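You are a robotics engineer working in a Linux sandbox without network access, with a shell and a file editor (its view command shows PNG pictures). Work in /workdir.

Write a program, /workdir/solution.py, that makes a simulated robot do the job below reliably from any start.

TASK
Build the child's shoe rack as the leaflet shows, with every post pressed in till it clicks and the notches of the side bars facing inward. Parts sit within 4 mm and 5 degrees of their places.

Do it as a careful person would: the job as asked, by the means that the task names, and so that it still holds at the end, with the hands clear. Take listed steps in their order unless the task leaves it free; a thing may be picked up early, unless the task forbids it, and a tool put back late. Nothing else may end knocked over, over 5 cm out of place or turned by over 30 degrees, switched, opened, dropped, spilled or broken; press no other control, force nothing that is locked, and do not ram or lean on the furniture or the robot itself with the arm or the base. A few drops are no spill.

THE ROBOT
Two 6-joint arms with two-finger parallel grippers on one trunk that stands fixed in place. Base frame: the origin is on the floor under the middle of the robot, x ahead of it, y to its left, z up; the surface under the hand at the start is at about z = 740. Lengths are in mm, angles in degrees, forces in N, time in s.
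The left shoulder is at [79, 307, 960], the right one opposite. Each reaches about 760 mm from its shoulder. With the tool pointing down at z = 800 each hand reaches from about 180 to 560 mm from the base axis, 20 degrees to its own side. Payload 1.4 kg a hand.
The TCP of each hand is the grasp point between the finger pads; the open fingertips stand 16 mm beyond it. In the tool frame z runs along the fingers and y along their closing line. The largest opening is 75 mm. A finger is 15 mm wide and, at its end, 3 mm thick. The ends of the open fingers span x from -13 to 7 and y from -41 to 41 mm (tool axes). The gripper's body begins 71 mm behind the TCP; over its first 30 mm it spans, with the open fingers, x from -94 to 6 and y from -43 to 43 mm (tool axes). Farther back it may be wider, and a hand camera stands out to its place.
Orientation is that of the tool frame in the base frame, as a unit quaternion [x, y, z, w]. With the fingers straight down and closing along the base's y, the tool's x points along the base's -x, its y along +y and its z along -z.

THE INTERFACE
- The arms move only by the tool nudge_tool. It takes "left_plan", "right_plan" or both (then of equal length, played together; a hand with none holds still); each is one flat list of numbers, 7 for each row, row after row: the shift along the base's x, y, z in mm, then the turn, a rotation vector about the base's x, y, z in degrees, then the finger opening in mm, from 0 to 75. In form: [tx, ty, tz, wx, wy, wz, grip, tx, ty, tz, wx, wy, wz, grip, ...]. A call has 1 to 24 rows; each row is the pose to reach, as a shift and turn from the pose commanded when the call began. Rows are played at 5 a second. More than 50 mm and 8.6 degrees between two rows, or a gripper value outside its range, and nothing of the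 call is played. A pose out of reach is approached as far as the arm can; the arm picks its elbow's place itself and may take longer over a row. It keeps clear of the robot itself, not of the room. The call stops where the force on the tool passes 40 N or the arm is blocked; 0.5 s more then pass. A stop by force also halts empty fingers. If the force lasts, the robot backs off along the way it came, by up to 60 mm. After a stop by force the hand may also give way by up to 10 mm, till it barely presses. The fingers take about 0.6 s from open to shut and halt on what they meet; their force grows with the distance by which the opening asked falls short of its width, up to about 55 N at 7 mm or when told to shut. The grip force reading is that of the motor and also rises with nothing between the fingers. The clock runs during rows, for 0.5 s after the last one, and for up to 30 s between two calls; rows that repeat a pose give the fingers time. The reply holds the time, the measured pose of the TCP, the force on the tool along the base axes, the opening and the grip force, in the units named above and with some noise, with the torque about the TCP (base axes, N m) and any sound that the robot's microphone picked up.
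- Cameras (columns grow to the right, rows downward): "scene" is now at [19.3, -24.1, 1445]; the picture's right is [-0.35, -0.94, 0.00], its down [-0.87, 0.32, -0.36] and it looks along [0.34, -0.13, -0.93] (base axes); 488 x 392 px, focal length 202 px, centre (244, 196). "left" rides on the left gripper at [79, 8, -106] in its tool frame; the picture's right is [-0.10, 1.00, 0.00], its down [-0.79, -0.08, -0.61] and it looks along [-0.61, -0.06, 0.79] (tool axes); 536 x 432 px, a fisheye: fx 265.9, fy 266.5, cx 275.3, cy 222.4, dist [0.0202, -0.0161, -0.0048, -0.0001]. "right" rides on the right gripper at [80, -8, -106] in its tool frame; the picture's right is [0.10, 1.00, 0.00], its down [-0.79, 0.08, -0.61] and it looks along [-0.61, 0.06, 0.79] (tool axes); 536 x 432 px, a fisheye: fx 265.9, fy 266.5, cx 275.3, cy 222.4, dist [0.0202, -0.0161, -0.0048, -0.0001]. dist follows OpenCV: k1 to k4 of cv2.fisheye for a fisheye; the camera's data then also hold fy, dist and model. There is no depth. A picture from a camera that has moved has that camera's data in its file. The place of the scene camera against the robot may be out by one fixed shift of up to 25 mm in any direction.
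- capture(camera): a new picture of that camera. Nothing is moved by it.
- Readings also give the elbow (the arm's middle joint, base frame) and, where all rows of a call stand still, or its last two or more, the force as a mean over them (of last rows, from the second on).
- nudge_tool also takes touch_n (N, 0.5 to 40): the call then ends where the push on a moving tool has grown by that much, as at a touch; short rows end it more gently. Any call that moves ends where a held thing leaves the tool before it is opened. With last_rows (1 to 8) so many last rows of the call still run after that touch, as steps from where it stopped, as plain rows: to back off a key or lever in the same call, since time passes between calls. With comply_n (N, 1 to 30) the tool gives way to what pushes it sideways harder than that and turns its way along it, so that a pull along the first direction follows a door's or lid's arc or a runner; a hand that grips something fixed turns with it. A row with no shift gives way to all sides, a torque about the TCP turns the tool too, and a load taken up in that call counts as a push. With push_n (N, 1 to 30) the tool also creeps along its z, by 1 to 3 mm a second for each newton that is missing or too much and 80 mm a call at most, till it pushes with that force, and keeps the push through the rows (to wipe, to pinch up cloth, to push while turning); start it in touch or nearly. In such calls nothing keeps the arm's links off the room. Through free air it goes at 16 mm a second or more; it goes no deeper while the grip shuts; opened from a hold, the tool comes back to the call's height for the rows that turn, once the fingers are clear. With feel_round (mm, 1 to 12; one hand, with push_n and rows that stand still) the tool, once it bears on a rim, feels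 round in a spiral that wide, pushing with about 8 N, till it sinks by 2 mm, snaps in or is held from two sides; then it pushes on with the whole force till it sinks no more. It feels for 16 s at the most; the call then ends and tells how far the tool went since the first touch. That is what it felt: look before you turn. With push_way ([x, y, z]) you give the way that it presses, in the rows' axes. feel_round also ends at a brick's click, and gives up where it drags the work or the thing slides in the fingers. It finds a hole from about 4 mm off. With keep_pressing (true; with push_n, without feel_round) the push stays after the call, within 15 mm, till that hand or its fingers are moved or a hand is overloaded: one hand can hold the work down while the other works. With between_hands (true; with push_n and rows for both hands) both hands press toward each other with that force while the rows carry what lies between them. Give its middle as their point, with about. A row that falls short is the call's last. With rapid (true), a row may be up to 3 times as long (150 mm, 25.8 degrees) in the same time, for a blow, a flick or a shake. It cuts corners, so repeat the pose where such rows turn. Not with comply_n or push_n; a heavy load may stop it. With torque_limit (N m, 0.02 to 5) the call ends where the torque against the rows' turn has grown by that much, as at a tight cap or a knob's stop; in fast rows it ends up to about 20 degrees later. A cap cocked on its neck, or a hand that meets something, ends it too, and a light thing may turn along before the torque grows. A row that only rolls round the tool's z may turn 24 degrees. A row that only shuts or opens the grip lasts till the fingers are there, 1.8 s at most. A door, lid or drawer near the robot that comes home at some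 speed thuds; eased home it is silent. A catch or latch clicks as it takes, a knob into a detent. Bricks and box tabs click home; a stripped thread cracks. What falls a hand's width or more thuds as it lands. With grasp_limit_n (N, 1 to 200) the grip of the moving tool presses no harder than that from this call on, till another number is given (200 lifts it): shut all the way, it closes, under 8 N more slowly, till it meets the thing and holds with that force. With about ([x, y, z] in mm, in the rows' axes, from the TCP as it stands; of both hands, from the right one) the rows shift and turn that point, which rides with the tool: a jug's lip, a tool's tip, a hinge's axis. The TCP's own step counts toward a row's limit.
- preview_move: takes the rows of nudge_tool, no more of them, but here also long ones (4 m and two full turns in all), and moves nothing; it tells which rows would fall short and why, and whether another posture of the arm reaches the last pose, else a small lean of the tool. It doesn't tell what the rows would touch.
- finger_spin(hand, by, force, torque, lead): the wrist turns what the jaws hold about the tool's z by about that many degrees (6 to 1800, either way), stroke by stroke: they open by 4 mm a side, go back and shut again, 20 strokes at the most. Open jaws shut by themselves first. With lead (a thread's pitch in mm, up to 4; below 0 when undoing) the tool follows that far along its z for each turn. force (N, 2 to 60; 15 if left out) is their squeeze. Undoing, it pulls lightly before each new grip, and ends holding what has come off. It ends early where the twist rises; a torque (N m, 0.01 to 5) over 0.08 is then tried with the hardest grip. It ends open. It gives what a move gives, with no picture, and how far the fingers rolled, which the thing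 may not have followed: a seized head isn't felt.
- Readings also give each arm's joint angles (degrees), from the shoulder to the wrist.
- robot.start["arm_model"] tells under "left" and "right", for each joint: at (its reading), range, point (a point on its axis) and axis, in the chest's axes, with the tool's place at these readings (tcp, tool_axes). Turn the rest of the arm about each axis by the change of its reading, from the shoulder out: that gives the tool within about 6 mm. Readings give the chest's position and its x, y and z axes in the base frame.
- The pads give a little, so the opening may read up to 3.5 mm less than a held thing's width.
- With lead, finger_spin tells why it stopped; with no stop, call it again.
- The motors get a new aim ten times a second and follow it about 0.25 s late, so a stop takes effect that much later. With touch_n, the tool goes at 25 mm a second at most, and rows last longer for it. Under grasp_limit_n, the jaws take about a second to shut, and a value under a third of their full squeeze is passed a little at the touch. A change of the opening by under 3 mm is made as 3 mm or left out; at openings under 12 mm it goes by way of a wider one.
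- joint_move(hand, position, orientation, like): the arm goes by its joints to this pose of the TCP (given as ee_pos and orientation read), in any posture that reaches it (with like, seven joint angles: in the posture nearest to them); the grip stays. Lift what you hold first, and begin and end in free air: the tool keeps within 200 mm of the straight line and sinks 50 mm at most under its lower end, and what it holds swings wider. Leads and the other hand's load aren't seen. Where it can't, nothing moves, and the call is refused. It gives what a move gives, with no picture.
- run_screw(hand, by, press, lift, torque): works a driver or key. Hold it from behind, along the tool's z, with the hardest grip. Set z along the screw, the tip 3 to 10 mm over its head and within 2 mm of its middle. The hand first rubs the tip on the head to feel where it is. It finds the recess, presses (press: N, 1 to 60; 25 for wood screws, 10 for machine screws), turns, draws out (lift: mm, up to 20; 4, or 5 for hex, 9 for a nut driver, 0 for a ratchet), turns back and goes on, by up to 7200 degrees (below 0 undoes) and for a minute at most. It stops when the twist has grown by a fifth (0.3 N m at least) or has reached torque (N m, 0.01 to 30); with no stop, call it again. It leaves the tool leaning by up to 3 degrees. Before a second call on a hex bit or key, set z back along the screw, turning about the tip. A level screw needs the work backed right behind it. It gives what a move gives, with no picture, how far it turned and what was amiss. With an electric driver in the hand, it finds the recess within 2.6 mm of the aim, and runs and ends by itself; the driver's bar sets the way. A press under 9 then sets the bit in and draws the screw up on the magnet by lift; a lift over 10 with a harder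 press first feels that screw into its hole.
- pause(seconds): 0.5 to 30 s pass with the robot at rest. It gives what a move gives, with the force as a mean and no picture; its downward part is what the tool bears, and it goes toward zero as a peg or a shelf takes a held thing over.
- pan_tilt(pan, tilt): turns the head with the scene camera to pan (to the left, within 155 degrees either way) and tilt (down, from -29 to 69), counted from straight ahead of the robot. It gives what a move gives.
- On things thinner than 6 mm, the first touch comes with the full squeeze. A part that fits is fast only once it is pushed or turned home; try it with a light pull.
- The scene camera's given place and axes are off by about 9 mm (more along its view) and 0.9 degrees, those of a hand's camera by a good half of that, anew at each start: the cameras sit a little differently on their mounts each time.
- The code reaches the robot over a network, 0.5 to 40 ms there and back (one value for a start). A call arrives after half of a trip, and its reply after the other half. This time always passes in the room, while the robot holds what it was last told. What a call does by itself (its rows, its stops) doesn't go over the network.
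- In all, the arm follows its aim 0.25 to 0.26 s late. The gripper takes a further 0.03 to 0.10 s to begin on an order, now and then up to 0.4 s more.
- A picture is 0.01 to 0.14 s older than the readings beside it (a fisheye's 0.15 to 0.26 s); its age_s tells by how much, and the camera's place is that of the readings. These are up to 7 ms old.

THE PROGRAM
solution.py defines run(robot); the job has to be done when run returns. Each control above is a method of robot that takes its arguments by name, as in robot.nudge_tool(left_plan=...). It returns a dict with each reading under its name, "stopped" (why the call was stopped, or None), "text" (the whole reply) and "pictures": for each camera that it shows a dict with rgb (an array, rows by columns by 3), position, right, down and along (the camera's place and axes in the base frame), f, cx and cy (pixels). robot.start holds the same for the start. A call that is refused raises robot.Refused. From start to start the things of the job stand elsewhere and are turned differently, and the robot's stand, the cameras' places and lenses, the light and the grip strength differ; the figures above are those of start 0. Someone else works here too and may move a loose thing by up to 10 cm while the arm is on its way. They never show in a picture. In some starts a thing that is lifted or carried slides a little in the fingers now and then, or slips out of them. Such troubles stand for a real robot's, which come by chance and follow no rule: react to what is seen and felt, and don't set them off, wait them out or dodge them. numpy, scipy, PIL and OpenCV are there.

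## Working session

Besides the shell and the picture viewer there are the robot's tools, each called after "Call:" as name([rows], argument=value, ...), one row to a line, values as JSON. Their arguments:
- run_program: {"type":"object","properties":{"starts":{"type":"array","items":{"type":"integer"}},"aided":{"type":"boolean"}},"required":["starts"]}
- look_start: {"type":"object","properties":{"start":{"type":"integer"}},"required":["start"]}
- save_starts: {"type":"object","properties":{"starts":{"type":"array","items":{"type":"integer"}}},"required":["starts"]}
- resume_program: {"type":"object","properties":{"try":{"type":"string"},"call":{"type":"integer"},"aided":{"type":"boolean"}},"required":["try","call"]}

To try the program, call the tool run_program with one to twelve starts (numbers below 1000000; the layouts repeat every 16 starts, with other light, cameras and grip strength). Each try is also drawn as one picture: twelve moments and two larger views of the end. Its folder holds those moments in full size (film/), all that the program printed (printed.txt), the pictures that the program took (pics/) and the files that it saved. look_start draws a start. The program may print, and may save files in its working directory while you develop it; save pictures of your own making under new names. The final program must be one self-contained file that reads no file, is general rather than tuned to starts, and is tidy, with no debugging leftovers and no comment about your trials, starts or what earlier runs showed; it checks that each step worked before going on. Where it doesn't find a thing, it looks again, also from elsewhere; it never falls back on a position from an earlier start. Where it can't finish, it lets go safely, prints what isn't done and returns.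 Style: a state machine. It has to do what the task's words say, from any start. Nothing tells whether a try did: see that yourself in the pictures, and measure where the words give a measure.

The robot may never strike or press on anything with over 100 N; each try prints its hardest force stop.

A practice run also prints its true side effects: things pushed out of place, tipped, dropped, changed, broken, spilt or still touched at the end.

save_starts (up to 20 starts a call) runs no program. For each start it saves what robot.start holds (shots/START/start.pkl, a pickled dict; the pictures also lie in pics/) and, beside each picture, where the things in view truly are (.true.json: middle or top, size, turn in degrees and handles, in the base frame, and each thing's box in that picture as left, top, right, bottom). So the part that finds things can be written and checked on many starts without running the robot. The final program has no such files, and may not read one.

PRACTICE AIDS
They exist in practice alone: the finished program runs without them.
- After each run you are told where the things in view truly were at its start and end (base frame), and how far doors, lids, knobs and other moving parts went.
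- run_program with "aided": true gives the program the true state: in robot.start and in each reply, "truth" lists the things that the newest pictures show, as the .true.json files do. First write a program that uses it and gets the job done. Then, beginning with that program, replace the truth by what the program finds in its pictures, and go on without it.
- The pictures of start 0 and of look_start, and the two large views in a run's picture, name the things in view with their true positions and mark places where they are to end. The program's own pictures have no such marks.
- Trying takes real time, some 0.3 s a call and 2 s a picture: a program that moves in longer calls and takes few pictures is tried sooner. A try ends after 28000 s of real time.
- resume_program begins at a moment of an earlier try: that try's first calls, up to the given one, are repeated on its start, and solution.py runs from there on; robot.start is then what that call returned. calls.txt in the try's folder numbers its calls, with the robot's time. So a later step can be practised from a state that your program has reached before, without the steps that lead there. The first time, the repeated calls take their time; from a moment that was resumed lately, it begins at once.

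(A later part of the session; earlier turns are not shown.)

```bash
cd /workdir && cat src/e_room.py src/f_arm.py
```

```text
# ---------------------------------------------------------------- keeping clear

class Room:
    """What the arms must keep clear of, and ways round it."""

    FAR, ENOUGH = 45.0, 18.0

    def __init__(self, belief):
        self.belief = belief
        self.window, self.leaflet_end = 560.0, 0.0
        self.low = self.high = None
        self.filled, self.gone = (), ()
        self.random = np.random.default_rng(1)

    @contextlib.contextmanager
    def foreseen(self, filled, gone):
        """For a while, some seats count as filled and the loose things of some kinds as gone."""
        self.filled, self.gone = filled, gone
        try:
            yield
        finally:
            self.filled, self.gone = (), ()

    def obstacles(self, ignore):
        things = [t for t in self.belief.known() if not (t in ignore or t.hand or t.kind in self.gone and not t.built)]
        return [(t.kind, t.pose) for t in things] + [(s.kind, self.belief.shelf.pose @ s.pose) for s in self.filled]

    def take_stock(self):
        """Only the part of the table on which the kit lies is taken to be free of other things."""
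        points = np.vstack([apply(t.pose, t.kind.shape.points)[:, :2] for t in self.belief.known() if not t.hand]
                           + ([] if self.low is None else [[self.low, self.high]]))
        self.low, self.high = points.min(0), points.max(0)

    @staticmethod
    def trunk(P):
        """Distance from the robot's mast and from the plate that bears its arms."""
        beyond = np.stack([P[..., 0] - 160, P[..., 2] - 860], -1)
        return np.minimum(norm(np.maximum(beyond, 0)) + np.minimum(beyond.max(-1), 0), norm(P[..., :2]) - 70)

    def walls(self, P):
        """Distance from the table, the window, the leaflet and the robot's trunk."""
        x, y, height = P[..., 0], P[..., 1], P[..., 2] - TABLE
        leaflet = np.maximum(self.window - LEAFLET_LEAN * (1 - height / LEAFLET_HEIGHT) - x, y - self.leaflet_end)
        return np.min([height, self.window - x, leaflet, self.trunk(P)], 0)

    def unknown(self, P):
        """Distance from where other things may stand about."""
        y, height = P[..., 1], P[..., 2] - TABLE
        if self.low is None:
            return height - 135
        beyond = np.maximum(y - self.high[1], self.low[1] - y)
        return np.minimum(np.maximum(28 - beyond, height - 70), np.maximum(150 - beyond, height - 215))

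    def distance(self, balls, ignore=()):
        """Distance of each ball from the room and from the things that no hand holds, up to FAR."""
        flat = balls.reshape(-1, 4)
        centres, radii = flat[:, :3], flat[:, 3]
        unknown = self.unknown(centres) - radii
        gaps = np.minimum(self.walls(centres), np.maximum(unknown, 3 + 0.06 * unknown) + radii)
        low = np.flatnonzero(centres[:, 2] - radii < TABLE + 270 + self.FAR)
        lows, highs = (centres[low] + k * (radii[low, None] + self.FAR) for k in (-1, 1))
        for kind, T in self.obstacles(ignore):
            corners = apply(T, kind.shape.corners)
            near = low[np.all((highs > corners.min(0)) & (lows < corners.max(0)), 1)]
            if len(near):
                gaps[near] = np.minimum(gaps[near], kind.solid.distance(apply(inv(T), centres[near])))
        return np.minimum(gaps - radii, self.FAR).reshape(balls.shape[:-1])

    def body(self, hand, q, opening, load=None):
        """The balls of an arm and of its load, each grown by the room that it is to be given."""
        kin = self.belief.kin[hand]
        balls, room = arm_balls(kin, q, opening)
        balls[..., 3] += room
        if load:
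            balls = np.concatenate([moved_balls(kin.forward(q) @ load.pose, load.kind.balls), balls], -2)
        return balls

    def own_gap(self, balls):
        """How far the hand of an arm's body is from the trunk and from that arm's shoulder."""
        hand = balls[..., :-LINK_BALLS, :]
        return np.minimum(ball_gaps(hand, balls[..., -3:, :]) + 20, np.min(self.trunk(hand[..., :3]) - hand[..., 3], -1))

    def clearance(self, hand, q, opening, load=None, ignore=(), alone=False):
        """The least distance of the arm from anything, for an array of postures."""
        balls = self.body(hand, q, opening, load)
        gaps = self.distance(balls[..., :-UPPER_ARM, :], ignore).min(-1)
        gaps = np.minimum(gaps, self.own_gap(balls))
        if not alone:
            belief, other = self.belief, OTHER[hand]
            load = belief.held(other)
            others = self.body(other, belief.angles(other), belief.opening[other], None if load in ignore else load)
            gaps = np.minimum(gaps, ball_gaps(balls, others))
        return gaps

    def stops(self, kin, ends, count):
        """Postures that a way between two ends may pass: above and about the ends, and high up between them."""
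        random, T = self.random, kin.forward(ends)
        back = unit((kin.points[0] - T[:, :3, 3]) * [1, 1, 0])
        rise, pull = random.uniform([10, -0.2], [240, 0.7], (count, 2, 2)).T
        aside = random.normal(0, 1, (count, 2, 3)) * [1, 1, 0] * random.uniform(0, 90, (count, 2, 1))
        raised = kin.inverse(shifted(np.array([T] * count), rise.T[..., None] * (UP + pull.T[..., None] * back) + aside))
        turned_about = raised + random.normal(0, 1, raised.shape) * random.uniform(0, 25 * DEG, (count, 2, 1))
        hubs = ends[0] + random.uniform(-0.2, 1.2, (2 * count, 6)) * (ends[1] - ends[0]) + random.normal(0, 12 * DEG, (2 * count, 6))
        hubs[:count, 1:3] = random.uniform([-15, 55], [30, 110], (count, 2)) * DEG
        lines = kin.inverse(np.array([shifted(T, d * (UP + k * back)) for d in range(40, 300, 40) for k in (0, 0.5)]))
        stops = np.vstack([lines.reshape(-1, 6), raised.reshape(-1, 6), turned_about.reshape(-1, 6), hubs])
        stops = stops[kin.margin(stops) > 4]
        _, y, z = kin.forward(stops)[:, :3, 3].T
        return stops[(np.abs(y) < 560) & (z < 1330)]

    def route(self, hand, goal, opening):
        """Postures that lead from where the arm is to the goal, clear of everything; None if there are none.

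        The shortest way over a net of stops is tested leg by leg, and each leg that is not free is struck out.
        """
        kin, load = self.belief.kin[hand], self.belief.held(hand)
        ends = np.array([self.belief.angles(hand), goal])
        tight = self.clearance(hand, ends, opening, load)

        def apart(a, b):
            return norm((a[:, None] - b) * [1.5, 1.5, 1, 0.7, 0.7, 0.6]) / DEG + 1e-3

        def free(q, allowance):
            needed = np.minimum((tight + 0.7 * apart(q, ends)).min(1) - 3, self.ENOUGH - allowance)
            return self.clearance(hand, q, opening, load) > needed

        for count, longest, allowance in ((12, 500, 0), (50, 110, 0), (100, 80, 8), (150, 80, 14)):
            stops = self.stops(kin, ends, count)
            stops = np.vstack([ends, stops[free(stops, allowance)]])
            lengths = apart(stops, stops)
            costs, tested = np.where(lengths < longest, lengths + 15, 0), set()
            while len(tested) < 100 + 6 * count:
                before, way = dijkstra(costs, indices=1, return_predecessors=True)[1], [0]
                while way[-1] > 1 or len(way) == 1:
                    way.append(before[way[-1]])
                if way[-1] != 1:
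                    break
                for i, j in set(zip(way, way[1:])) - tested:
                    tested |= {(i, j), (j, i)}
                    if not free(np.linspace(stops[i], stops[j], int(lengths[i, j] / 1.8) + 2), allowance).all():
                        costs[i, j] = costs[j, i] = 0
                        break
                else:
                    return list(stops[way[1:-1]])
        return None
# ---------------------------------------------------------------- driving an arm

class Arm:
    """One soft arm. Each joint stops short of its aim by a band of friction, and each call blurs the aim a little.

    A small Kalman filter keeps track of the aim's error (a twist), the bands' widths and their middles.
    """

    STIFFNESS = np.array([80, 80, 80, 10, 10, 10]) * 1000.0
    FRICTION = np.array([0.3, 0.45, 1.05, 1.3, 1.0, 0.75]) * DEG
    PLAY_TAKEN = np.array([0.15, 0.6, 0.5, 0.6, 0.5, 0.4]) * DEG
    LEAST_RUN = np.array([0.4, 0.8, 0.8, 1, 1, 1]) * DEG
    RUN_UP = 18.0

    def __init__(self, robot, hand, belief, arms):
        self.robot, self.hand, self.belief, self.arms = robot, hand, belief, arms
        self.kin = belief.kin[hand]
        self.friction, self.middle = self.FRICTION.copy(), np.zeros(6)
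        self.P = np.diag(np.r_[np.zeros(6), 0.25 * self.FRICTION, 0.12 * self.FRICTION] ** 2)
        self.sides, self.opening, self.clicks = np.ones(6), WIDE, 0
        self.read(robot.start)
        self.restart()
        belief.moved(hand, self.q, np.zeros(6), self.width)

    def read(self, reply):
        """Takes the joint angles, sharpened by the finer reading of the tool's pose."""
        q = np.array(reply[self.hand + "_joint angles"])[JOINTS] * DEG
        T = pose(Rotation.from_quat(reply[self.hand + "_orientation"]).as_matrix(), reply[self.hand + "_ee_pos"])
        weights = np.array([10, 10, 10, 1000, 1000, 1000.0])
        A = self.kin.jacobian(q, T[:3, 3]) * weights[:, None]
        miss = weights * between(self.kin.forward(q), T)
        self.q = q + np.linalg.solve(A.T @ A + np.eye(6) / (0.03 * DEG) ** 2, A.T @ miss)
        self.width = reply[self.hand + "_grip_width"]

    def take_clicks(self):
        clicks, self.clicks = self.clicks, 0
        return clicks

    def restart(self):
        """After a stop, and at the start, the arm aims at about where it is."""
        self.aim = self.q.copy()
        self.P[:6, :6] += spread(6, 1.5)

    # From the wanted readings to the aims.

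    def band(self, q):
        return self.friction + np.eye(6)[1] * 0.085 * DEG * abs(self.kin.weight_torque(q)[1])

    def bend(self, q, point, force):
        """How far the joints give when the tool exerts a force at a point."""
        return force @ self.kin.jacobian(q, point)[:3] / self.STIFFNESS

    def rest(self, q):
        """The aim that keeps the joints at q in the middle of their bands."""
        load = self.belief.held(self.hand)
        if not load:
            return q + self.middle
        return q + self.middle + self.bend(q, (self.kin.forward(q) @ load.pose)[:3, 3], load.kind.weight * UP)

    def aim_for(self, q, sides):
        return self.rest(q) + sides * self.band(q)

    def reading_for(self, q, sides):
        """The readings at which the joints truly stand at q."""
        if not np.isfinite(q).all():
            raise Trouble("a pose is out of reach")
        return q - self.belief.joint_error(self.hand, q, sides)

    def direction(self, start, end):
        """The side toward which each joint goes; one that hardly moves keeps its side."""
        return np.where(np.abs(end - start) > 0.12 * DEG, np.sign(end - start), self.sides)

    # Playing them.

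    def play(self, aims, blur=None):
        """Moves through the aims. With blur, how exactly a joint ends at its band's edge, the filter learns from it."""
        began, aims = self.q, np.clip(aims, *(self.kin.limits + [0.5 * DEG, -0.5 * DEG]).T)
        rows = [row for start, end in zip([self.aim, *aims], aims) for row in self.steps(start, end)]
        for i in range(0, len(rows), 24):
            self.send(rows[i:i + 24])
        if blur:
            self.learn(began, rows, blur)
        self.belief.moved(self.hand, self.q, self.lean(), self.width)

    def steps(self, start, end):
        """The fewest even steps from one aim to another that a row may take."""
        for count in itertools.count(int(np.abs(end - start).max() / DEG / 7) + 1):
            rows = np.linspace(start, end, count + 1)
            T = self.kin.forward(rows)
            turns = norm(logm(T[1:, :3, :3] @ np.swapaxes(T[:-1, :3, :3], 1, 2)))
            if norm(np.diff(T[:, :3, 3], axis=0)).max() < 40 and turns.max() < 7.5 * DEG:
                return rows[1:]

    def lean(self):
        return np.clip((self.aim - self.rest(self.q)) / self.PLAY_TAKEN, -1, 1)

    def send(self, rows):
        here = self.kin.forward(self.aim)
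        plan = [np.r_[between(here, T) / [1, 1, 1, DEG, DEG, DEG], self.opening] for T in self.kin.forward(np.array(rows))]
        plan = {self.hand + "_plan": np.ravel(plan).tolist()}
        try:
            if np.abs(np.array(rows) - self.aim).max() > 15 * DEG and "short" in self.robot.preview_move(**plan)["text"]:
                raise NoWay("the robot would not follow the way")
            reply = self.robot.nudge_tool(**plan)
        except self.robot.Refused as refusal:
            raise Trouble(f"a move was refused: {refusal}") from refusal
        self.aim = rows[-1]
        self.P[:6, :6] += spread(0.35, 0.08)
        self.heed(reply)

    def wait(self):
        """Both arms go on creeping for a moment after a move, and a picture is older than its readings."""
        self.heed(self.robot.pause(seconds=0.5))

    def heed(self, reply):
        self.clicks += sum(len(re.findall("snap|click", line)) for line in reply["text"].splitlines() if "heard" in line)
        for arm in self.arms.values():
            arm.read(reply)
            if reply["stopped"] and arm is not self:
                arm.restart()
            self.belief.moved(arm.hand, arm.q, self.belief.lean[arm.hand], arm.width)
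        if reply["stopped"] or "out of reach" in reply["text"]:
            self.restart()
            raise Trouble(reply["stopped"] or "a move fell short")

    def learn(self, q, rows, blur):
        """Compares how far the joints lag behind their aim with what was expected."""
        band, offset, run = self.band(self.q), self.rest(self.q) - self.q, np.zeros(6)
        for aim in rows:
            step = np.clip(q, aim - offset - band, aim - offset + band) - q
            q, run = q + step, np.where(step * run < 0, 0, run) + step
        lag = self.aim - offset - self.q
        driven = (np.abs(run) > 0.25 * DEG) & ((self.aim - offset - q) * np.sign(run) > 0.9 * band)
        sides = np.where(driven, np.sign(run), np.sign(lag) * (np.abs(lag) > band))
        surprise = np.where(sides != 0, lag - sides * band, 0)
        T = self.kin.forward(self.q)
        J = self.kin.jacobian(self.q, T[:3, 3])
        J = np.linalg.inv(np.vstack([J[:3], T[:3, :3].T @ J[3:]]))
        if np.abs(surprise).max() > 1.5 * DEG:
            self.P[:6, :6] += spread(15, 4)
        H = np.hstack([-J, np.diag(sides), np.eye(6)])
        noise = J @ spread(0.45, 0.05) @ J.T + np.diag(np.where(sides != 0, blur * self.FRICTION, 10 * DEG) ** 2)
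        gain = self.P @ H.T @ np.linalg.inv(H @ self.P @ H.T + noise)
        step = gain @ surprise
        self.P -= gain @ H @ self.P
        self.P[6:, 6:] += np.diag(np.tile(0.015 * self.FRICTION, 2) ** 2)
        self.aim = self.aim + J @ step[:6]
        self.friction, self.middle = self.friction + step[6:12], self.middle + step[12:]

    # Kinds of move.

    def leg(self, start, goal):
        """Aims for a quick move from one true posture to another."""
        self.sides = self.direction(start, goal)
        first, last = (self.aim_for(self.reading_for(q, self.sides), self.sides) for q in (start, goal))
        return [first + 0.1 * (last - first), last, last]

    def legs(self, postures):
        postures = [self.belief.angles(self.hand), *postures]
        return [aim for start, goal in zip(postures, postures[1:]) for aim in self.leg(start, goal)]

    def travel(self, postures):
        aims = self.legs(postures)
        self.play(aims + aims[-1:], 0.3)

    def settle(self, T, way, vias=()):
        """Comes to rest exactly at T: each joint makes its last run from a known side, as for going on along the way."""
        goal, before = self.kin.inverse(np.array([T, shifted(T, -self.RUN_UP * way)]))
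        sides = self.direction(before, goal)
        lead = sides * np.maximum(np.abs(np.nan_to_num(goal - before)), self.LEAST_RUN)
        end = self.reading_for(goal, sides)
        aims = self.legs([*vias, goal - lead])[:-2]
        aims += [self.aim_for(end - lead, self.sides)] * 2
        self.sides = sides
        self.play(aims + [self.aim_for(end - k * lead, sides) for k in (2 / 3, 1 / 3, 0, 0, 0)], 0.08)

    def glide(self, T, way, length, step=8.0, blur=None):
        """Goes in a straight line along the way, for the given length, to T."""
        left = np.linspace(length, 0, int(length / step) + 2)
        postures = self.kin.inverse(np.array([shifted(T, -d * way) for d in left]))
        sides = self.sides = self.direction(postures[0], postures[-1])
        aims = []
        for q in postures[1:]:
            q = self.reading_for(q, sides)
            aims.append(np.where((q - self.q) * sides > 0.03 * DEG, self.aim_for(q, sides), self.aim_for(self.q, 0.6 * sides)))
        self.play(aims + aims[-1:], blur)

    def withdraw(self, way, length):
        """Backs off in a straight line, as far as the arm reaches; once more if it has stayed well short."""
        start, lengths = self.belief.tool(self.hand), np.linspace(0, length, 7)
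        reached = self.kin.margin(self.kin.inverse(np.array([shifted(start, d * way) for d in lengths])), 9) > 0
        length = lengths[np.cumprod(reached).sum() - 1] * reached[0]
        for _ in range(2):
            left = length - between(start, self.belief.tool(self.hand))[:3] @ way
            if left > 10:
                self.glide(shifted(start, length * way), way, left, 12, 0.3)

    def shove(self, T):
        """Makes for T, and leans on whatever holds the hand back."""
        first, last, _ = self.legs([self.kin.inverse(T)])
        self.play([*np.linspace(first, last, 4), last])

    def press(self, q, point, force):
        """Pushes straight down at a point, from the readings q at which the push is nil."""
        bend, band = self.bend(q, point, -force * UP), self.band(q)
        aim = q + self.middle + bend + np.clip(2 * bend / band, -1, 1) * band
        self.play([self.aim + k * (aim - self.aim) for k in (0.25, 0.5, 0.75, 1, 1, 1)])

    def relax(self, q):
        aim = q + self.middle
        self.play([self.aim + k * (aim - self.aim) for k in (1 / 3, 2 / 3, 1, 1)])

    def grip(self, opening):
        self.opening = opening
        self.play([self.aim] * 2)
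        if self.width < opening - 6:
            self.play([self.aim] * 4)
```

```bash
cd /workdir && cat src/g_plan.py
```

```text
# ---------------------------------------------------------------- choosing grasps, relays and viewpoints

Grasp = collections.namedtuple("Grasp", "pose opening cost firm")
Move = collections.namedtuple("Move", "cost action hand part place tool opening partner", defaults=[None])
HOVER = 55.0
SPINS = np.array([turn("z", angle) for angle in range(0, 360, 15)])


def pinch(point, azimuth, tilt, depth):
    """A hand that has the point on the middle line of its pads, this far beyond the TCP."""
    return tool(point, azimuth, tilt) @ at(6 - 0.4 * depth, 0, -depth)


def rod_grasps(opening, rows):
    return [Grasp(flip @ pinch([0, 0, along], 0, tilt, depth), opening, cost, True)
            for along, tilt, depth, cost in rows for flip in (np.eye(4), turn("y", 180))]


def bar_grasps(rows):
    return [Grasp(turn("z", side) @ at(0, 0, 21) @ turn("y", roll) @ pinch([0, along, 0], 90, tilt, depth),
                  46 if abs(roll) > 45 else 38, cost, not roll) for along, tilt, roll, depth, cost in rows for side in (0, 180)]


BAR_GRASPS = bar_grasps(
    [(0, 0, 0, 4, 0.1), (0, 15, 0, 4, 0), (0, 30, 0, 4, 0.3), (0, 45, 0, 4, 1), (0, -15, 0, 4, 0.6),
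     (-21, 0, 0, 4, 0.8), (-21, 30, 0, 4, 0.8), (21, 0, 0, 4, 0.8), (-46, 15, 0, 4, 2), (-46, 45, 0, 4, 3.5)]
    + [(along, tilt, 0, 8, 1.2) for along in (-21, 0, 21) for tilt in (-20, -10, 0)] + [(33, tilt, 0, 8, 2) for tilt in (-8, 8)]
    + [(0, tilt, side * roll, 9, roll / 6) for tilt in (0, 20) for roll in (15, 26, 37) for side in (-1, 1)]
    + [(along, tilt, roll, 9, 2) for along, tilt in ((-50, 35), (50, -20), (-50, 0)) for roll in (-90, 90, 180)])
GRASPS = {
    POST: rod_grasps(36, [(42, 30, 0, 0), (42, 43, 0, 0.5), (42, 15, 0, 0.8), (33, 62, 9, 3), (33, 90, 9, 5),
                          (-33, 90, 9, 5), (33, -55, 9, 4)]),
    RAIL: rod_grasps(30, [(0, 90, 6, 0), (0, 70, 6, 0.5), (0, 110, 6, 0.5), (45, 90, 6, 1), (45, 70, 6, 1.3),
                          (-45, 90, 6, 1), (0, 90, 10.5, 1.5), (45, 80, 10.5, 2.5), (-45, 90, 10.5, 2.5)]),
    MIDDLE_BAR: BAR_GRASPS, TOP_BAR: BAR_GRASPS}


def moved_with(kind, old, new, T):
    """Pose T, moved as a part has moved from old to new; a rod's turn about itself or end for end doesn't count."""
    if kind.round:
        a, b = old[:3, 2], new[:3, 2]
        new = pose(aligned(a, np.sign(a @ b) * b)[:3, :3] @ old[:3, :3], new[:3, 3])
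    return new @ inv(old) @ T


def way_in(purpose, T):
    """The direction in which a hand comes to its pose."""
    if purpose == "meet":
        return T[..., :3, 2]
    across = T[..., :3, 1] * (purpose == "pick")
    return unit(across * across[..., 2:] - UP)


class Planner:
    """Rates hand poses by reach and clearance, and finds the cheapest chain of grasps that brings a part to its seat."""

    RELAY, CHEAP = {"hand_over": 3.0, "set_down": 4.0}, 4.5

    def __init__(self, belief, room, sight, start):
        self.belief, self.room, self.sight = belief, room, sight
        self.random, self.whim, self.shunned = np.random.default_rng(2), 0.0, []
        self.fields = {hand: View(hand, start["pictures"][hand]) for hand in HANDS}
        for hand, field in self.fields.items():
            field.cover_hand(MOUNTS[hand], WIDE)
            field.open = cv2.erode(field.open, np.ones((21, 21)))

    def shun(self, move, cost):
        """Hand poses like those of a move that has failed cost more from now on."""
        self.shunned += [(m.hand, m.tool, cost) for m in (move, move.partner) if m]

    def rate(self, hand, T, opening, purpose, part):
        """The cost of each pose in an array: infinite if the hand can't come to it."""
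        kin = self.belief.kin[hand]
        q = kin.inverse(np.array([shifted(T, -d * way_in(purpose, T)) for d in (0, 0.4 * HOVER, HOVER + 10)]))
        margin = kin.margin(q).min(0)
        cost = np.where(margin > 5, (np.maximum(22 - margin, 0) / 9) ** 2, np.inf)
        if purpose != "meet":
            cost[T[:, 2, 2] > -0.25] = np.inf
        i = np.flatnonzero(np.isfinite(cost))
        if len(i):
            gaps = self.room.clearance(hand, q[:, i], opening, ignore=[part], alone=True)
            gap = np.minimum(gaps.min(0), gaps[-1] - 6)
            cost[i] += np.where(gap > 0, (np.maximum(12 - gap, 0) / 6) ** 2, np.inf) + (np.maximum(22 - gaps[-1], 0) / 9) ** 2
            lever = kin.jacobian(q[0, i], T[i, :3, 3])[:, 2]
            give = np.sum(lever ** 2 / Arm.STIFFNESS, 1)
            cost[i] += (give / 5.5) ** 3 * (1 if purpose == "press" else 0.3) + 0.3 * (q[0, i, 5] / 1.5) ** 2
            if purpose == "press":
                aim = q[0, i] - 24 * lever / Arm.STIFFNESS
                cost[i] += 12 * ((kin.margin(aim) < 0) | (self.room.own_gap(self.room.body(hand, aim, opening)) < 0))
            if part.kind.round:
                cost[i] += (1 if purpose == "meet" else 12) * T[i, 2, 1] ** 2
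        for _, failed, penalty in (entry for entry in self.shunned if entry[0] == hand):
            cost += penalty * np.exp(-np.sum(((T - failed)[:, :3] / [0.5, 0.5, 0.5, 50]) ** 2, (1, 2)))
        return cost + self.whim * self.random.random(len(cost))

    def options(self, hand, part, grasps, places, purpose):
        """For each place of a part and each grasp: the cost and pose of the hand, a rod being turned as suits best."""
        spins = SPINS if part.kind.round else SPINS[:1]
        T = np.array(places)[:, None, None] @ spins @ np.array([g.pose for g in grasps])[:, None]
        cost, openings = np.zeros(T.shape[:3]), np.array([g.opening for g in grasps])
        for opening in set(openings):
            some = T[:, openings == opening]
            cost[:, openings == opening] = self.rate(hand, some.reshape(-1, 4, 4), opening, purpose, part).reshape(some.shape[:3])
        return cost.min(2), np.take_along_axis(T, cost.argmin(2)[:, :, None, None, None], 2)[:, :, 0]

    def stations(self, kind):
        """Poses in the air at which a part may go from hand to hand."""
        level = aligned(kind.axis, np.array([0, 1.0, 0])) @ at(*-kind.shape.ball[:3])
        yaws, rolls = ((0, -25, 25), [0]) if kind.round else ([0], range(0, 360, 30))
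        return [at(x, 0, z) @ turn("z", yaw + end) @ turn("y", roll) @ level for x, z in ((300, 1080), (380, 1060), (350, 1150))
                for yaw in yaws for end in (0, 180) for roll in rolls]

    def spots(self, part):
        """Poses for a bar on the table, with free room round them; rods would roll away."""
        if part.kind.round:
            return []
        low, high = self.room.low + 20, self.room.high - 20
        steps = np.arange(2500)[:, None] * [0.81917, 0.67104, 0.5497] + self.whim
        places = np.r_[low, 0] + steps % 1 * np.r_[high - low, 360]
        places = np.array([at(x, y, TABLE) @ turn("z", angle) @ part.kind.rests[0] for x, y, angle in places])
        balls = moved_balls(places, part.kind.balls)
        inside = np.all((balls[..., :2] > low) & (balls[..., :2] < high), (1, 2))
        return places[inside][self.room.distance(balls[inside] + [0, 0, 14, 0], [part]).min(1) > 13][:300]

    @staticmethod
    def apart(kind, grasps):
        """For each two grasps: nothing if both hands fit on the part at once, else infinity."""
        hands = np.array([moved_balls(g.pose, hand_balls(g.opening + 10)[0]) for g in grasps])
        if kind.round:
            hands[..., 0], hands[..., 1] = norm(hands[..., :2]), 0
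        return np.array([np.where(ball_gaps(hands, balls) > 14, 0, np.inf) for balls in hands])

    def relays(self, part, grasps, value, wanted, spots):
        """Lowers the value of each grasp where another hand or a spot on the table helps.

        Returns the first moves of these ways, and the cost of going on from each spot.
        Of the awkward grasps, only the wanted ones are followed up on the table.
        """
        moves, onward, price = {}, np.zeros(0), np.array([g.cost for g in grasps])
        stations, apart = self.stations(part.kind), self.apart(part.kind, grasps)
        air = {hand: self.options(hand, part, grasps, stations, "meet") for hand in HANDS}
        used = {hand: np.flatnonzero(wanted[hand] | (price < 1)) for hand in HANDS}
        table = {hand: self.options(hand, part, [grasps[g] for g in used[hand]], spots, "pick") for hand in HANDS if len(spots)}
        for _, hand in itertools.product(range(2), HANDS):
            other = OTHER[hand]
            total = air[hand][0][:, :, None] + apart + (air[other][0] + price + value[other])[:, None] + self.RELAY["hand_over"]
            for g in np.flatnonzero(total.min((0, 2)) < value[hand]):
                s, k = np.unravel_index(total[:, g].argmin(), total[:, g].shape)
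                T, value[hand][g] = air[hand][1][s, g], total[s, g, k]
                place = T @ inv(grasps[g].pose)
                partner = Move(0, "meet", other, part, place, air[other][1][s, k], grasps[k].opening + 10)
                moves[hand, g] = Move(total[s, g, k], "hand_over", hand, part, place, T, grasps[g].opening + 10, partner)
            if table:
                onward = np.min([(table[h][0] + (price + value[h])[used[h]]).min(1) for h in HANDS], 0)
                total = table[hand][0] + onward[:, None] + self.RELAY["set_down"]
                for g, costs, tools in zip(used[hand], total.T, table[hand][1].swapaxes(0, 1)):
                    s = costs.argmin()
                    if costs[s] < value[hand][g]:
                        value[hand][g] = costs[s]
                        moves[hand, g] = Move(costs[s], "set_down", hand, part, spots[s], tools[s], grasps[g].opening)
        return moves, onward

    def seatings(self, part, grasps, seat):
        """For each hand and grasp, the cost of bringing the part home; and the moves that do it."""
        place, value, moves = self.belief.shelf.pose @ seat.pose, {}, {}
        places = [place, place @ turn("y", 180)][:1 + part.kind.round]
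        for hand in HANDS:
            cost, T = self.options(hand, part, grasps, places, "press" if part.kind is POST else "fit")
            value[hand] = cost.min(0) + [0 if g.firm else np.inf for g in grasps]
            for g, end in enumerate(cost.argmin(0)):
                moves[hand, g] = Move(value[hand][g], "fit", hand, part, place, T[end, g], grasps[g].opening)
        return value, moves

    def pick(self, parts, seats, surcharges=None):
        """Shares the parts out among the seats: pairs of a seat and the move that takes up its part, the cheapest first."""
        grasps = GRASPS[parts[0].kind]
        price = np.array([g.cost for g in grasps])
        picks = {hand: [self.options(hand, part, grasps, [part.pose], "pick") for part in parts] for hand in HANDS}
        costs = np.array([[cost[0] + price for cost, _ in picks[hand]] for hand in HANDS])
        costs += 0 if surcharges is None else surcharges[:, None]
        wanted = dict(zip(HANDS, np.isfinite(costs).any(1)))
        values = [self.seatings(parts[0], grasps, seat)[0] for seat in seats]
        for with_help in (False, True):
            for value in values if with_help else ():
                self.relays(parts[0], grasps, value, wanted, self.spots(parts[0]))
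            totals = np.array([[costs[h] + value[hand] for h, hand in enumerate(HANDS)] for value in values])
            plans = []
            for s, p in zip(*linear_sum_assignment(totals.min((1, 3)).clip(max=100))):
                h, g = np.unravel_index(totals[s, :, p].argmin(), totals[s, :, p].shape)
                T = picks[HANDS[h]][p][1][0, g]
                plans.append((seats[s], Move(totals[s, h, p, g], "pick", HANDS[h], parts[p], parts[p].pose, T, grasps[g].opening)))
            if max(move.cost for _, move in plans) < self.CHEAP:
                break
        return sorted(plans, key=lambda plan: plan[1].cost)

    def carry(self, part, seat):
        """The best next move for a held part."""
        grasps = [self.present_grasp(part)] + GRASPS[part.kind]
        value, moves = self.seatings(part, grasps, seat)
        if value[part.hand][0] > self.CHEAP:
            wanted = {hand: np.arange(len(grasps)) < (hand == part.hand) for hand in HANDS}
            moves.update(self.relays(part, grasps, value, wanted, self.spots(part))[0])
        return moves[part.hand, 0]

    @staticmethod
    def present_grasp(part):
        return Grasp(inv(part.pose), 46 if part.kind in BARS else GRASPS[part.kind][0].opening, np.inf, True)

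    def holds(self, part, purpose):
        """Each grasp of a part where it is, for each hand, with the move that takes it."""
        grasps = GRASPS[part.kind]
        for hand in HANDS:
            cost, T = self.options(hand, part, grasps, [part.pose], purpose)
            for g, grasp in enumerate(grasps):
                yield grasp, Move(cost[0, g] + grasp.cost, purpose, hand, part, part.pose, T[0, g], grasp.opening)

    def easiest(self, part, purpose):
        return min((move for _, move in self.holds(part, purpose)), key=lambda move: move.cost)

    def standing_aside(self, posts, bars):
        """For each loose post, a surcharge unless it is among those that most keep a hand from one of the bars."""
        gaps = np.full(len(posts), 20.0)
        for bar in bars:
            with self.room.foreseen((), (POST,)):
                move = self.easiest(bar, "pick")
            if self.easiest(bar, "pick").cost > move.cost + 3:
                q = self.belief.kin[move.hand].inverse(np.array([shifted(move.tool, rise * UP) for rise in (0, 25, HOVER)]))
                body = self.room.body(move.hand, q, move.opening).reshape(-1, 4)
                gaps = np.minimum(gaps, [ball_gaps(moved_balls(post.pose, POST.balls), body) for post in posts])
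        return np.minimum((gaps - gaps.min()) / 2, 10)

    def stow(self, bar, seat, future):
        """The next move toward standing a bar where it is easy to bring to its seat in the future."""
        grasps, moves = GRASPS[bar.kind], [Move(np.inf, "set_down", bar.hand, bar, None, None, 0)]
        with self.room.foreseen(future[0], ()):
            spots = self.spots(bar)
        with self.room.foreseen(*future):
            onward = self.relays(bar, grasps, self.seatings(bar, grasps, seat)[0], dict.fromkeys(HANDS, False), spots)[1]
        if bar.hand:
            holds = [(self.present_grasp(bar), moves[0]._replace(cost=0))]
        else:
            holds = sorted(self.holds(bar, "pick"), key=lambda hold: hold[1].cost)[:12]
        for grasp, move in holds if len(spots) else ():
            cost, T = self.options(move.hand, bar, [grasp], spots, "pick")
            total = move.cost + self.RELAY["set_down"] + cost[:, 0] + onward
            s = total.argmin()
            move = move._replace(place=spots[s], tool=T[s, 0], opening=grasp.opening) if bar.hand else move
            moves.append(move._replace(cost=total[s]))
        return min(moves, key=lambda move: move.cost)

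    def lookout(self, hand, points, distance, across=None, unlike=(), avoid=None, part=None):
        """A pose from which the hand's camera has the points in plain view, if possible along a given line.

        It keeps off grazing views, which glare; and near the points, the outline of a given part is to stand out.
        """
        belief, kin, count, centre = self.belief, self.belief.kin[hand], 4000, points.mean(0)
        azimuth, tilt, right, down, far = self.random.uniform([-150, -15, -0.7, -0.8, 0.75], [150, 65, 0.7, 0.2, 1.5], (count, 5)).T
        T = np.tile(np.eye(4), (count, 1, 1))
        T[:, :3, :3] = Rotation.from_euler("ZY", np.c_[azimuth, 180 - tilt], degrees=True).as_matrix()
        seen_at = apply(MOUNTS[hand], unit(np.c_[right, down, np.ones(count)]) * distance * far[:, None])
        T[:, :3, 3] = centre - (T[:, :3, :3] @ seen_at[..., None])[..., 0]
        T[0] = belief.tool(hand)
        q, cameras = kin.inverse(T), T @ MOUNTS[hand]
        P, rays = apply(np.linalg.inv(cameras), points), centre - cameras[:, :3, 3]
        shown = self.fields[hand].shows(P)
        score = -1.5 * np.abs(np.log(norm(rays) / distance)) + 0.8 * unit(P)[..., 2].min(1)
        score += 2 * np.abs(unit(rays) @ across) if across is not None else -unit(rays)[:, 2]
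        score -= (np.maximum(unit(rays)[:, 2] + 0.35, 0) / 0.22) ** 2
        score -= sum(1.5 * np.exp(-norm(cameras[:, :3, 3] - eye) / 90) for eye in unlike)
        score -= 0.15 * np.nan_to_num(norm(q - belief.angles(hand))) + 1e3 * (kin.margin(q) < 10)
        score -= np.nan_to_num(np.maximum(q[:, 4] / DEG - 125, 0) / 20) ** 2
        order = np.argsort(-score - 4 * shown.mean(1))[:500]
        order = order[score[order] > -100]
        if len(order) and avoid is not None:
            order = order[ball_gaps(self.room.body(hand, q[order], WIDE), avoid) > 35]
        order = order[self.room.clearance(hand, q[order], WIDE) > 25][:30] if len(order) else order
        for i in order:
            surroundings = self.sight.surroundings(hand, [part], cameras[i])
            shown[i] &= self.sight.unhidden(P[i] * 0.95, P[i] * 0.95, None, *surroundings)
            if part:
                X = belief.where(part)
                outline = self.sight.outline(self.fields[hand], part.kind, inv(cameras[i]) @ X, surroundings)[0]
                outline = outline[norm(apply(X, outline)[:, None] - points).min(1) < 40]
                ends = part.kind.round * np.sum(np.abs(outline[:, 2]) >= part.kind.length / 2)
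                score[i] += 3 * np.tanh(len(outline) / 25) + 2 * np.tanh(ends / 3)
        return T[order[np.argmax(score[order] + 4 * shown[order].mean(1))]] if len(order) else None
```

```bash
cd /workdir && sed -n 1,300p src/h_job.py
```

```text
# ---------------------------------------------------------------- the job

FORCES, BAR_FORCES = (16, 20, 24, 28), (10,)
RAIL_ENTRY = at(6.5 - RAIL.length / 2, 0, 3) @ turn("y", -3) @ at(RAIL.length / 2)


class Seat:
    """Where a part belongs on the shelf, and how deep it goes in. A post is fast only once it has clicked."""

    def __init__(self, name, kind, T, depth):
        self.name, self.kind, self.pose, self.depth = name, kind, T, depth
        self.part, self.clicks, self.presses, self.relays, self.troubles = None, 0, 0, 0, 0

    def empty(self):
        self.part, self.clicks, self.presses = None, 0, 0

    def done(self):
        return self.part is not None and (self.clicks > 0 or self.kind is not POST)


def leaflet():
    """The steps of the leaflet, each a list of seats. The shelf's x points to the robot's left, its y toward the robot."""
    steps = []
    for storey, (level, bar) in enumerate((("lower", MIDDLE_BAR), ("upper", TOP_BAR))):
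        up = at(0, 0, storey * STOREY)
        sides, rows = (("left", 1), ("right", -1)), (("far", -1), ("middle", 0), ("near", 1))
        steps.append([Seat(f"{level} {row} {side} post", POST, up @ at(x * SOCKET_X, y * SOCKET_Y, POST_MIDDLE), 18)
                      for row, y in rows if y for side, x in sides])
        steps.append([Seat(f"{side} {bar.name}", bar, up @ at(x * SOCKET_X, 0, BAR_FOOT) @ turn("z", 90 + 90 * x), 18)
                      for side, x in sides])
        steps.append([Seat(f"{level} {row} rail", RAIL, up @ at(0, y * NOTCH_PITCH, RAIL_MIDDLE) @ turn("y", 90), 15)
                      for row, y in rows])
    return steps


def feet(kind, T):
    """The lower end of an upright part, or both ends of a level one."""
    ends = apply(T, kind.ends)
    return ends[ends[:, 2] < ends[:, 2].min() + 50]


class Job:
    """The state machine. Each state is a method that returns the name of the next, or raises Trouble."""

    PATIENCE = 10
    PARKS = {"left": tool([300, 470, 1020], 35, 10), "right": tool([300, -470, 1020], -35, 10)}

    def __init__(self, robot):
        self.robot, self.belief, self.arms = robot, Belief(robot.start), {}
        self.room, self.sight = Room(self.belief), Sight(self.belief)
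        self.planner = Planner(self.belief, self.room, self.sight, robot.start)
        for hand in HANDS:
            self.arms[hand] = Arm(robot, hand, self.belief, self.arms)
        self.steps = leaflet()
        self.seat, self.move, self.later_seat, self.stowed = self.steps[0][0], None, None, []
        self.zones, self.reviews, self.searches, self.inspections = {}, [], 0, 0
        self.last_seen = np.array([400.0, 300.0])

    def run(self, state="survey"):
        while state:
            try:
                state = getattr(self, state)()
            except Trouble as trouble:
                print(f"{self.seat.name}, {state}: {trouble}")
                if state in ("pick", "hand_over", "set_down", "fit"):
                    self.planner.shun(self.move, 6 if isinstance(trouble, NoWay) else 1)
                if state in ("fit", "secure", "press") and not isinstance(trouble, NoWay):
                    self.belief.shelf.misses = max(self.belief.shelf.misses, 1)
                self.seat.troubles += 1
                state = "finish" if self.seat.troubles > self.PATIENCE else "recover"

    # Getting about.

    def claim(self, hand, T, force=0):
        """The room that an arm needs at T; to press, it has to aim far below."""
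        kin = self.belief.kin[hand]
        q = kin.inverse(T)
        bend = self.arms[hand].bend(q, T[:3, 3], -force * UP)
        return self.room.body(hand, q + np.outer([0, 0.35, 0.7, 1.05], bend), 40, self.belief.held(hand)).reshape(-1, 4)

    def reach(self, hand, T, opening=None, way=None, claim=None):
        """Takes a hand to T, exactly if the way in is given. The other hand makes room, also for what is claimed."""
        belief, arm, other = self.belief, self.arms[hand], OTHER[hand]
        q = arm.kin.inverse(T)
        if arm.kin.margin(q) < 1:
            raise NoWay("a pose is out of reach")
        width = max(arm.width, opening or 0)
        may_park = not belief.held(other) and norm(between(belief.tool(other), self.PARKS[other])[:3]) > 60
        needed = np.vstack([self.claim(hand, T)] + ([] if claim is None else [claim]))
        crowded = may_park and ball_gaps(needed, self.room.body(other, belief.angles(other), WIDE)) < 20
        vias = None if crowded else self.room.route(hand, q, width)
        if vias is None and may_park and T is not self.PARKS[hand]:
            self.reach(other, self.PARKS[other])
        if vias is None:
            vias = self.room.route(hand, q, width)
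        if vias is None:
            raise NoWay(f"the {hand} arm finds no free way")
        if opening:
            arm.opening = opening
        if way is None:
            arm.travel([*vias, q])
        else:
            arm.settle(T, way, vias)
        self.check_load(hand)

    def write_off(self, part):
        """The part is not where it was believed to be: it will have to be looked for."""
        self.last_seen = self.belief.where(part)[:2, 3]
        for seat in itertools.chain(*self.steps):
            if seat.part is part:
                seat.empty()
        self.belief.lose(part)

    def check_load(self, hand):
        part = self.belief.held(hand)
        if part and self.arms[hand].width < part.kind.width - 7:
            self.write_off(part)
            raise Trouble(f"the {part.kind.name} has slipped out of the fingers")

    def let_go(self, move, way):
        arm = self.arms[move.hand]
        arm.grip(move.opening)
        arm.withdraw(-way, HOVER)

    # Looking.

    def look(self, hand):
        """Takes a picture, corrects the belief by it, and looks in it for whatever is missing or has been moved."""
        belief = self.belief
        self.arms[hand].wait()
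        view = self.sight.view(hand, self.robot.capture(camera=hand)["pictures"][hand])
        self.sight.follow_all(view, belief.known())
        for thing in belief.known():
            if thing.misses == 1 and thing.base is None and thing.kind not in STORES:
                self.unsettle(thing, 2.5)
                self.sight.follow(view, thing)
        self.sight.discover(view, (self.room.window - 480, self.room.window + 10))
        for thing in belief.known():
            if thing.misses >= 3 and thing.kind.width and not (thing.built or thing.hand):
                self.write_off(thing)
        if self.room.low is not None:
            self.room.take_stock()
        return view

    def look_at(self, hand, points, distance, **wishes):
        T = self.planner.lookout(hand, points, distance, **wishes)
        if T is None:
            return None
        try:
            self.reach(hand, T, WIDE)
        except NoWay:
            return None
        return self.look(hand)

    def look_over(self, hand, zone):
        """Looks at a patch of the table, each time from another side."""
        points = np.array([[min(zone[0] + x, self.room.window), zone[1] + y, TABLE + 20]
                           for x in (-110, 0, 110) for y in (-110, 0, 110)])
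        view = self.look_at(hand, points, 330, unlike=self.zones[zone])
        self.zones[zone].append(self.belief.camera(hand)[:3, 3])
        return view

    def unsettle(self, thing, size=1.0):
        """Allows for a thing having slid: between the jaws if it is held, else on what it stands on."""
        if thing.hand:
            frame, doubt = self.belief.tool(thing.hand), spread([3, 0.2, 3], [0.3, 3, 0.3])
            doubt += carried(spread([0, 0, 4], 0), np.eye(4), frame)
        else:
            frame, doubt = at(*thing.pose[:3, 3]), spread([2, 2, 0.02], [0.01, 0.01, 150 / thing.kind.length])
        self.belief.loosen(thing, frame, doubt * size ** 2)

    def misfit(self, part, place):
        """From each foot of a part to where it belongs."""
        gaps = feet(part.kind, place)[None] - feet(part.kind, self.belief.where(part))[:, None]
        return gaps[np.arange(len(gaps)), norm(gaps).argmin(1)]

    def unsure(self, part, axes=slice(0, 2)):
        """How well the feet of a part are known against the shelf, in mm: sideways unless other axes are named."""
        T = self.belief.where(part)
        doubt = self.belief.doubt(part, self.belief.thing_moves(self.belief.shelf))
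        return max(np.sqrt(np.diag(carried(doubt, T, at(*foot)))[axes].sum()) for foot in feet(part.kind, T))

    def watch(self, hand, part, place, **wishes):
        """The hand looks at the feet of a part from the side, along the jaws if it is held; at a rail, at its nearer end."""
        T = self.belief.where(part)
        points = feet(part.kind, T)
        across = self.belief.tool(part.hand)[:3, 1] if part.hand else np.cross(UP, T[:3, :3] @ part.kind.axis)
        if part.kind is RAIL:
            end = points[norm(points - self.belief.kin[hand].points[0]).argmin()]
            points = np.array([end, end + 0.3 * (place[:3, 3] - end)])
            across = 3 * unit(self.belief.shelf.pose[:3, 1] + UP + 0.3 * unit(place[:3, 3] - end))
        points = np.vstack([points + rise * UP for rise in (-25, 0, 15)])
        return self.look_at(hand, points, 210, across=across, part=part, **wishes)

    # Taking hold.

    def take_hold(self, move):
        """Comes up to a part, looks whether it still is where it was, and grips it."""
        belief, arm, part = self.belief, self.arms[move.hand], move.part
        way = way_in(move.action, move.tool)
        T = moved_with(part.kind, move.place, belief.where(part), move.tool)
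        self.reach(move.hand, shifted(T, -HOVER * way), move.opening, way, self.claim(move.hand, T, FORCES[-1] * (move.action == "press")))
        if not part.base:
            self.unsettle(part)
        seen = part.seen
        self.look(move.hand)
        if part.pose is not None and part.seen == seen and (part.misses or not part.built):
            self.reach(move.hand, shifted(T, -(HOVER + 35) * way), way=way)
            self.look(move.hand)
        if part.pose is None or part.misses:
            if part.pose is not None and not part.hand and not self.belief.shelf.misses:
                self.write_off(part)
            raise Trouble(f"the {part.kind.name} is not where it was")
        before, T = T, moved_with(part.kind, move.place, belief.where(part), move.tool)
        if norm(between(before, T) * [1, 1, 1, 60, 60, 60]) > 22:
            raise Trouble(f"the {part.kind.name} has been moved")
        for _ in range(3):
            arm.settle(T, way)
            if norm(between(belief.tool(move.hand), T)[:3]) < 2.5:
                break
        arm.grip(0)
        if arm.width < part.kind.width - 7:
            self.let_go(move, way)
            if part.built:
                self.write_off(part)
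            raise Trouble(f"the fingers missed the {part.kind.name}")

    def lay_in_jaws(self, part):
        """The jaws have squared the part up, unless their opening shows that it sits askew."""
        across = np.abs(part.pose[1, :3])
        width = part.kind.width if part.kind.round or across[0] > across[2] else 25.3
        if self.arms[part.hand].width < width - 0.3:
            self.belief.clamp(part)
        else:
            self.belief.loosen(part, self.belief.tool(part.hand), spread(2.5, 4))
            self.look(part.hand)

    def push_home(self, hand):
        """Presses a post ever harder till it clicks; a bar only needs a light push."""
        arm, seat = self.arms[hand], self.seat
        q, seat.presses = arm.q, seat.presses + 1
        try:
            for force in FORCES if seat.kind is POST else BAR_FORCES:
                if not arm.clicks:
                    arm.press(q, self.belief.tool(hand)[:3, 3], force)
        except Trouble as trouble:
            print(f"{seat.name}: {trouble}")
        seat.clicks += arm.take_clicks()
        arm.relax(q)
        self.unsettle(self.belief.shelf, 0.7)

    def future_of(self, kind):
        """The seats for a kind of bar; and which seats will be filled, and which loose kinds used up, by its turn."""
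        step = next(i for i, step in enumerate(self.steps) if step[0].kind is kind)
        filled = [seat for seat in itertools.chain(*self.steps[:step]) if not seat.part]
        return self.steps[step], (filled, (POST, MIDDLE_BAR) if kind is TOP_BAR else ())

    def loose(self, *kinds):
        return [t for t in self.belief.of(*kinds) if t.pose is not None and not t.built]

    def rescue(self):
        """A seat and a move that takes up its bar ahead of its turn, or None.

        A bar is moved if the growing rack would put it out of reach, or if, once its posts are in,
        it would have to be set down and taken anew.
        """
        for kind in BARS:
            bars, (seats, future) = self.loose(kind), self.future_of(kind)
            due = future[0] == self.steps[self.steps.index(seats) - 1]
            with self.room.foreseen(*future):
                later = [self.planner.easiest(bar, "pick").cost for bar in bars if future[0]]
            urgent = [bar for bar, cost in zip(bars, later) if self.stowed.count(bar) < 3
                      and (due or cost > self.planner.easiest(bar, "pick").cost + 5)]
            with self.room.foreseen(*future):
                plans = self.planner.pick(bars, seats) if urgent else ()
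            for seat, plan in plans:
                if plan.part in urgent and plan.cost > self.planner.CHEAP:
                    move = self.planner.stow(plan.part, seat, future)
                    if move.cost < plan.cost + (1.5 if due else -3):
                        self.stowed.append(plan.part)
                        return seat, move
        return None

    # The states.

    def survey(self):
        """Finds the shelf from the head, then the other things and the arms' errors from the hands."""
        belief, room = self.belief, self.room
        for hand in HANDS:
            self.reach(hand, self.PARKS[hand], WIDE)
        for head in (None, (0, 58), (-15, 66), (15, 50)):
            if head:
                self.robot.pan_tilt(pan=head[0], tilt=head[1])
            overview = self.sight.view("scene", self.robot.capture(camera="scene")["pictures"]["scene"])
            self.sight.discover(overview, (150, 700))
            if belief.shelf.pose is not None:
                break
        else:
            raise Trouble("the shelf is not to be seen")
        room.window, room.leaflet_end = self.sight.back_of_table(overview) + [-15, 15]
```

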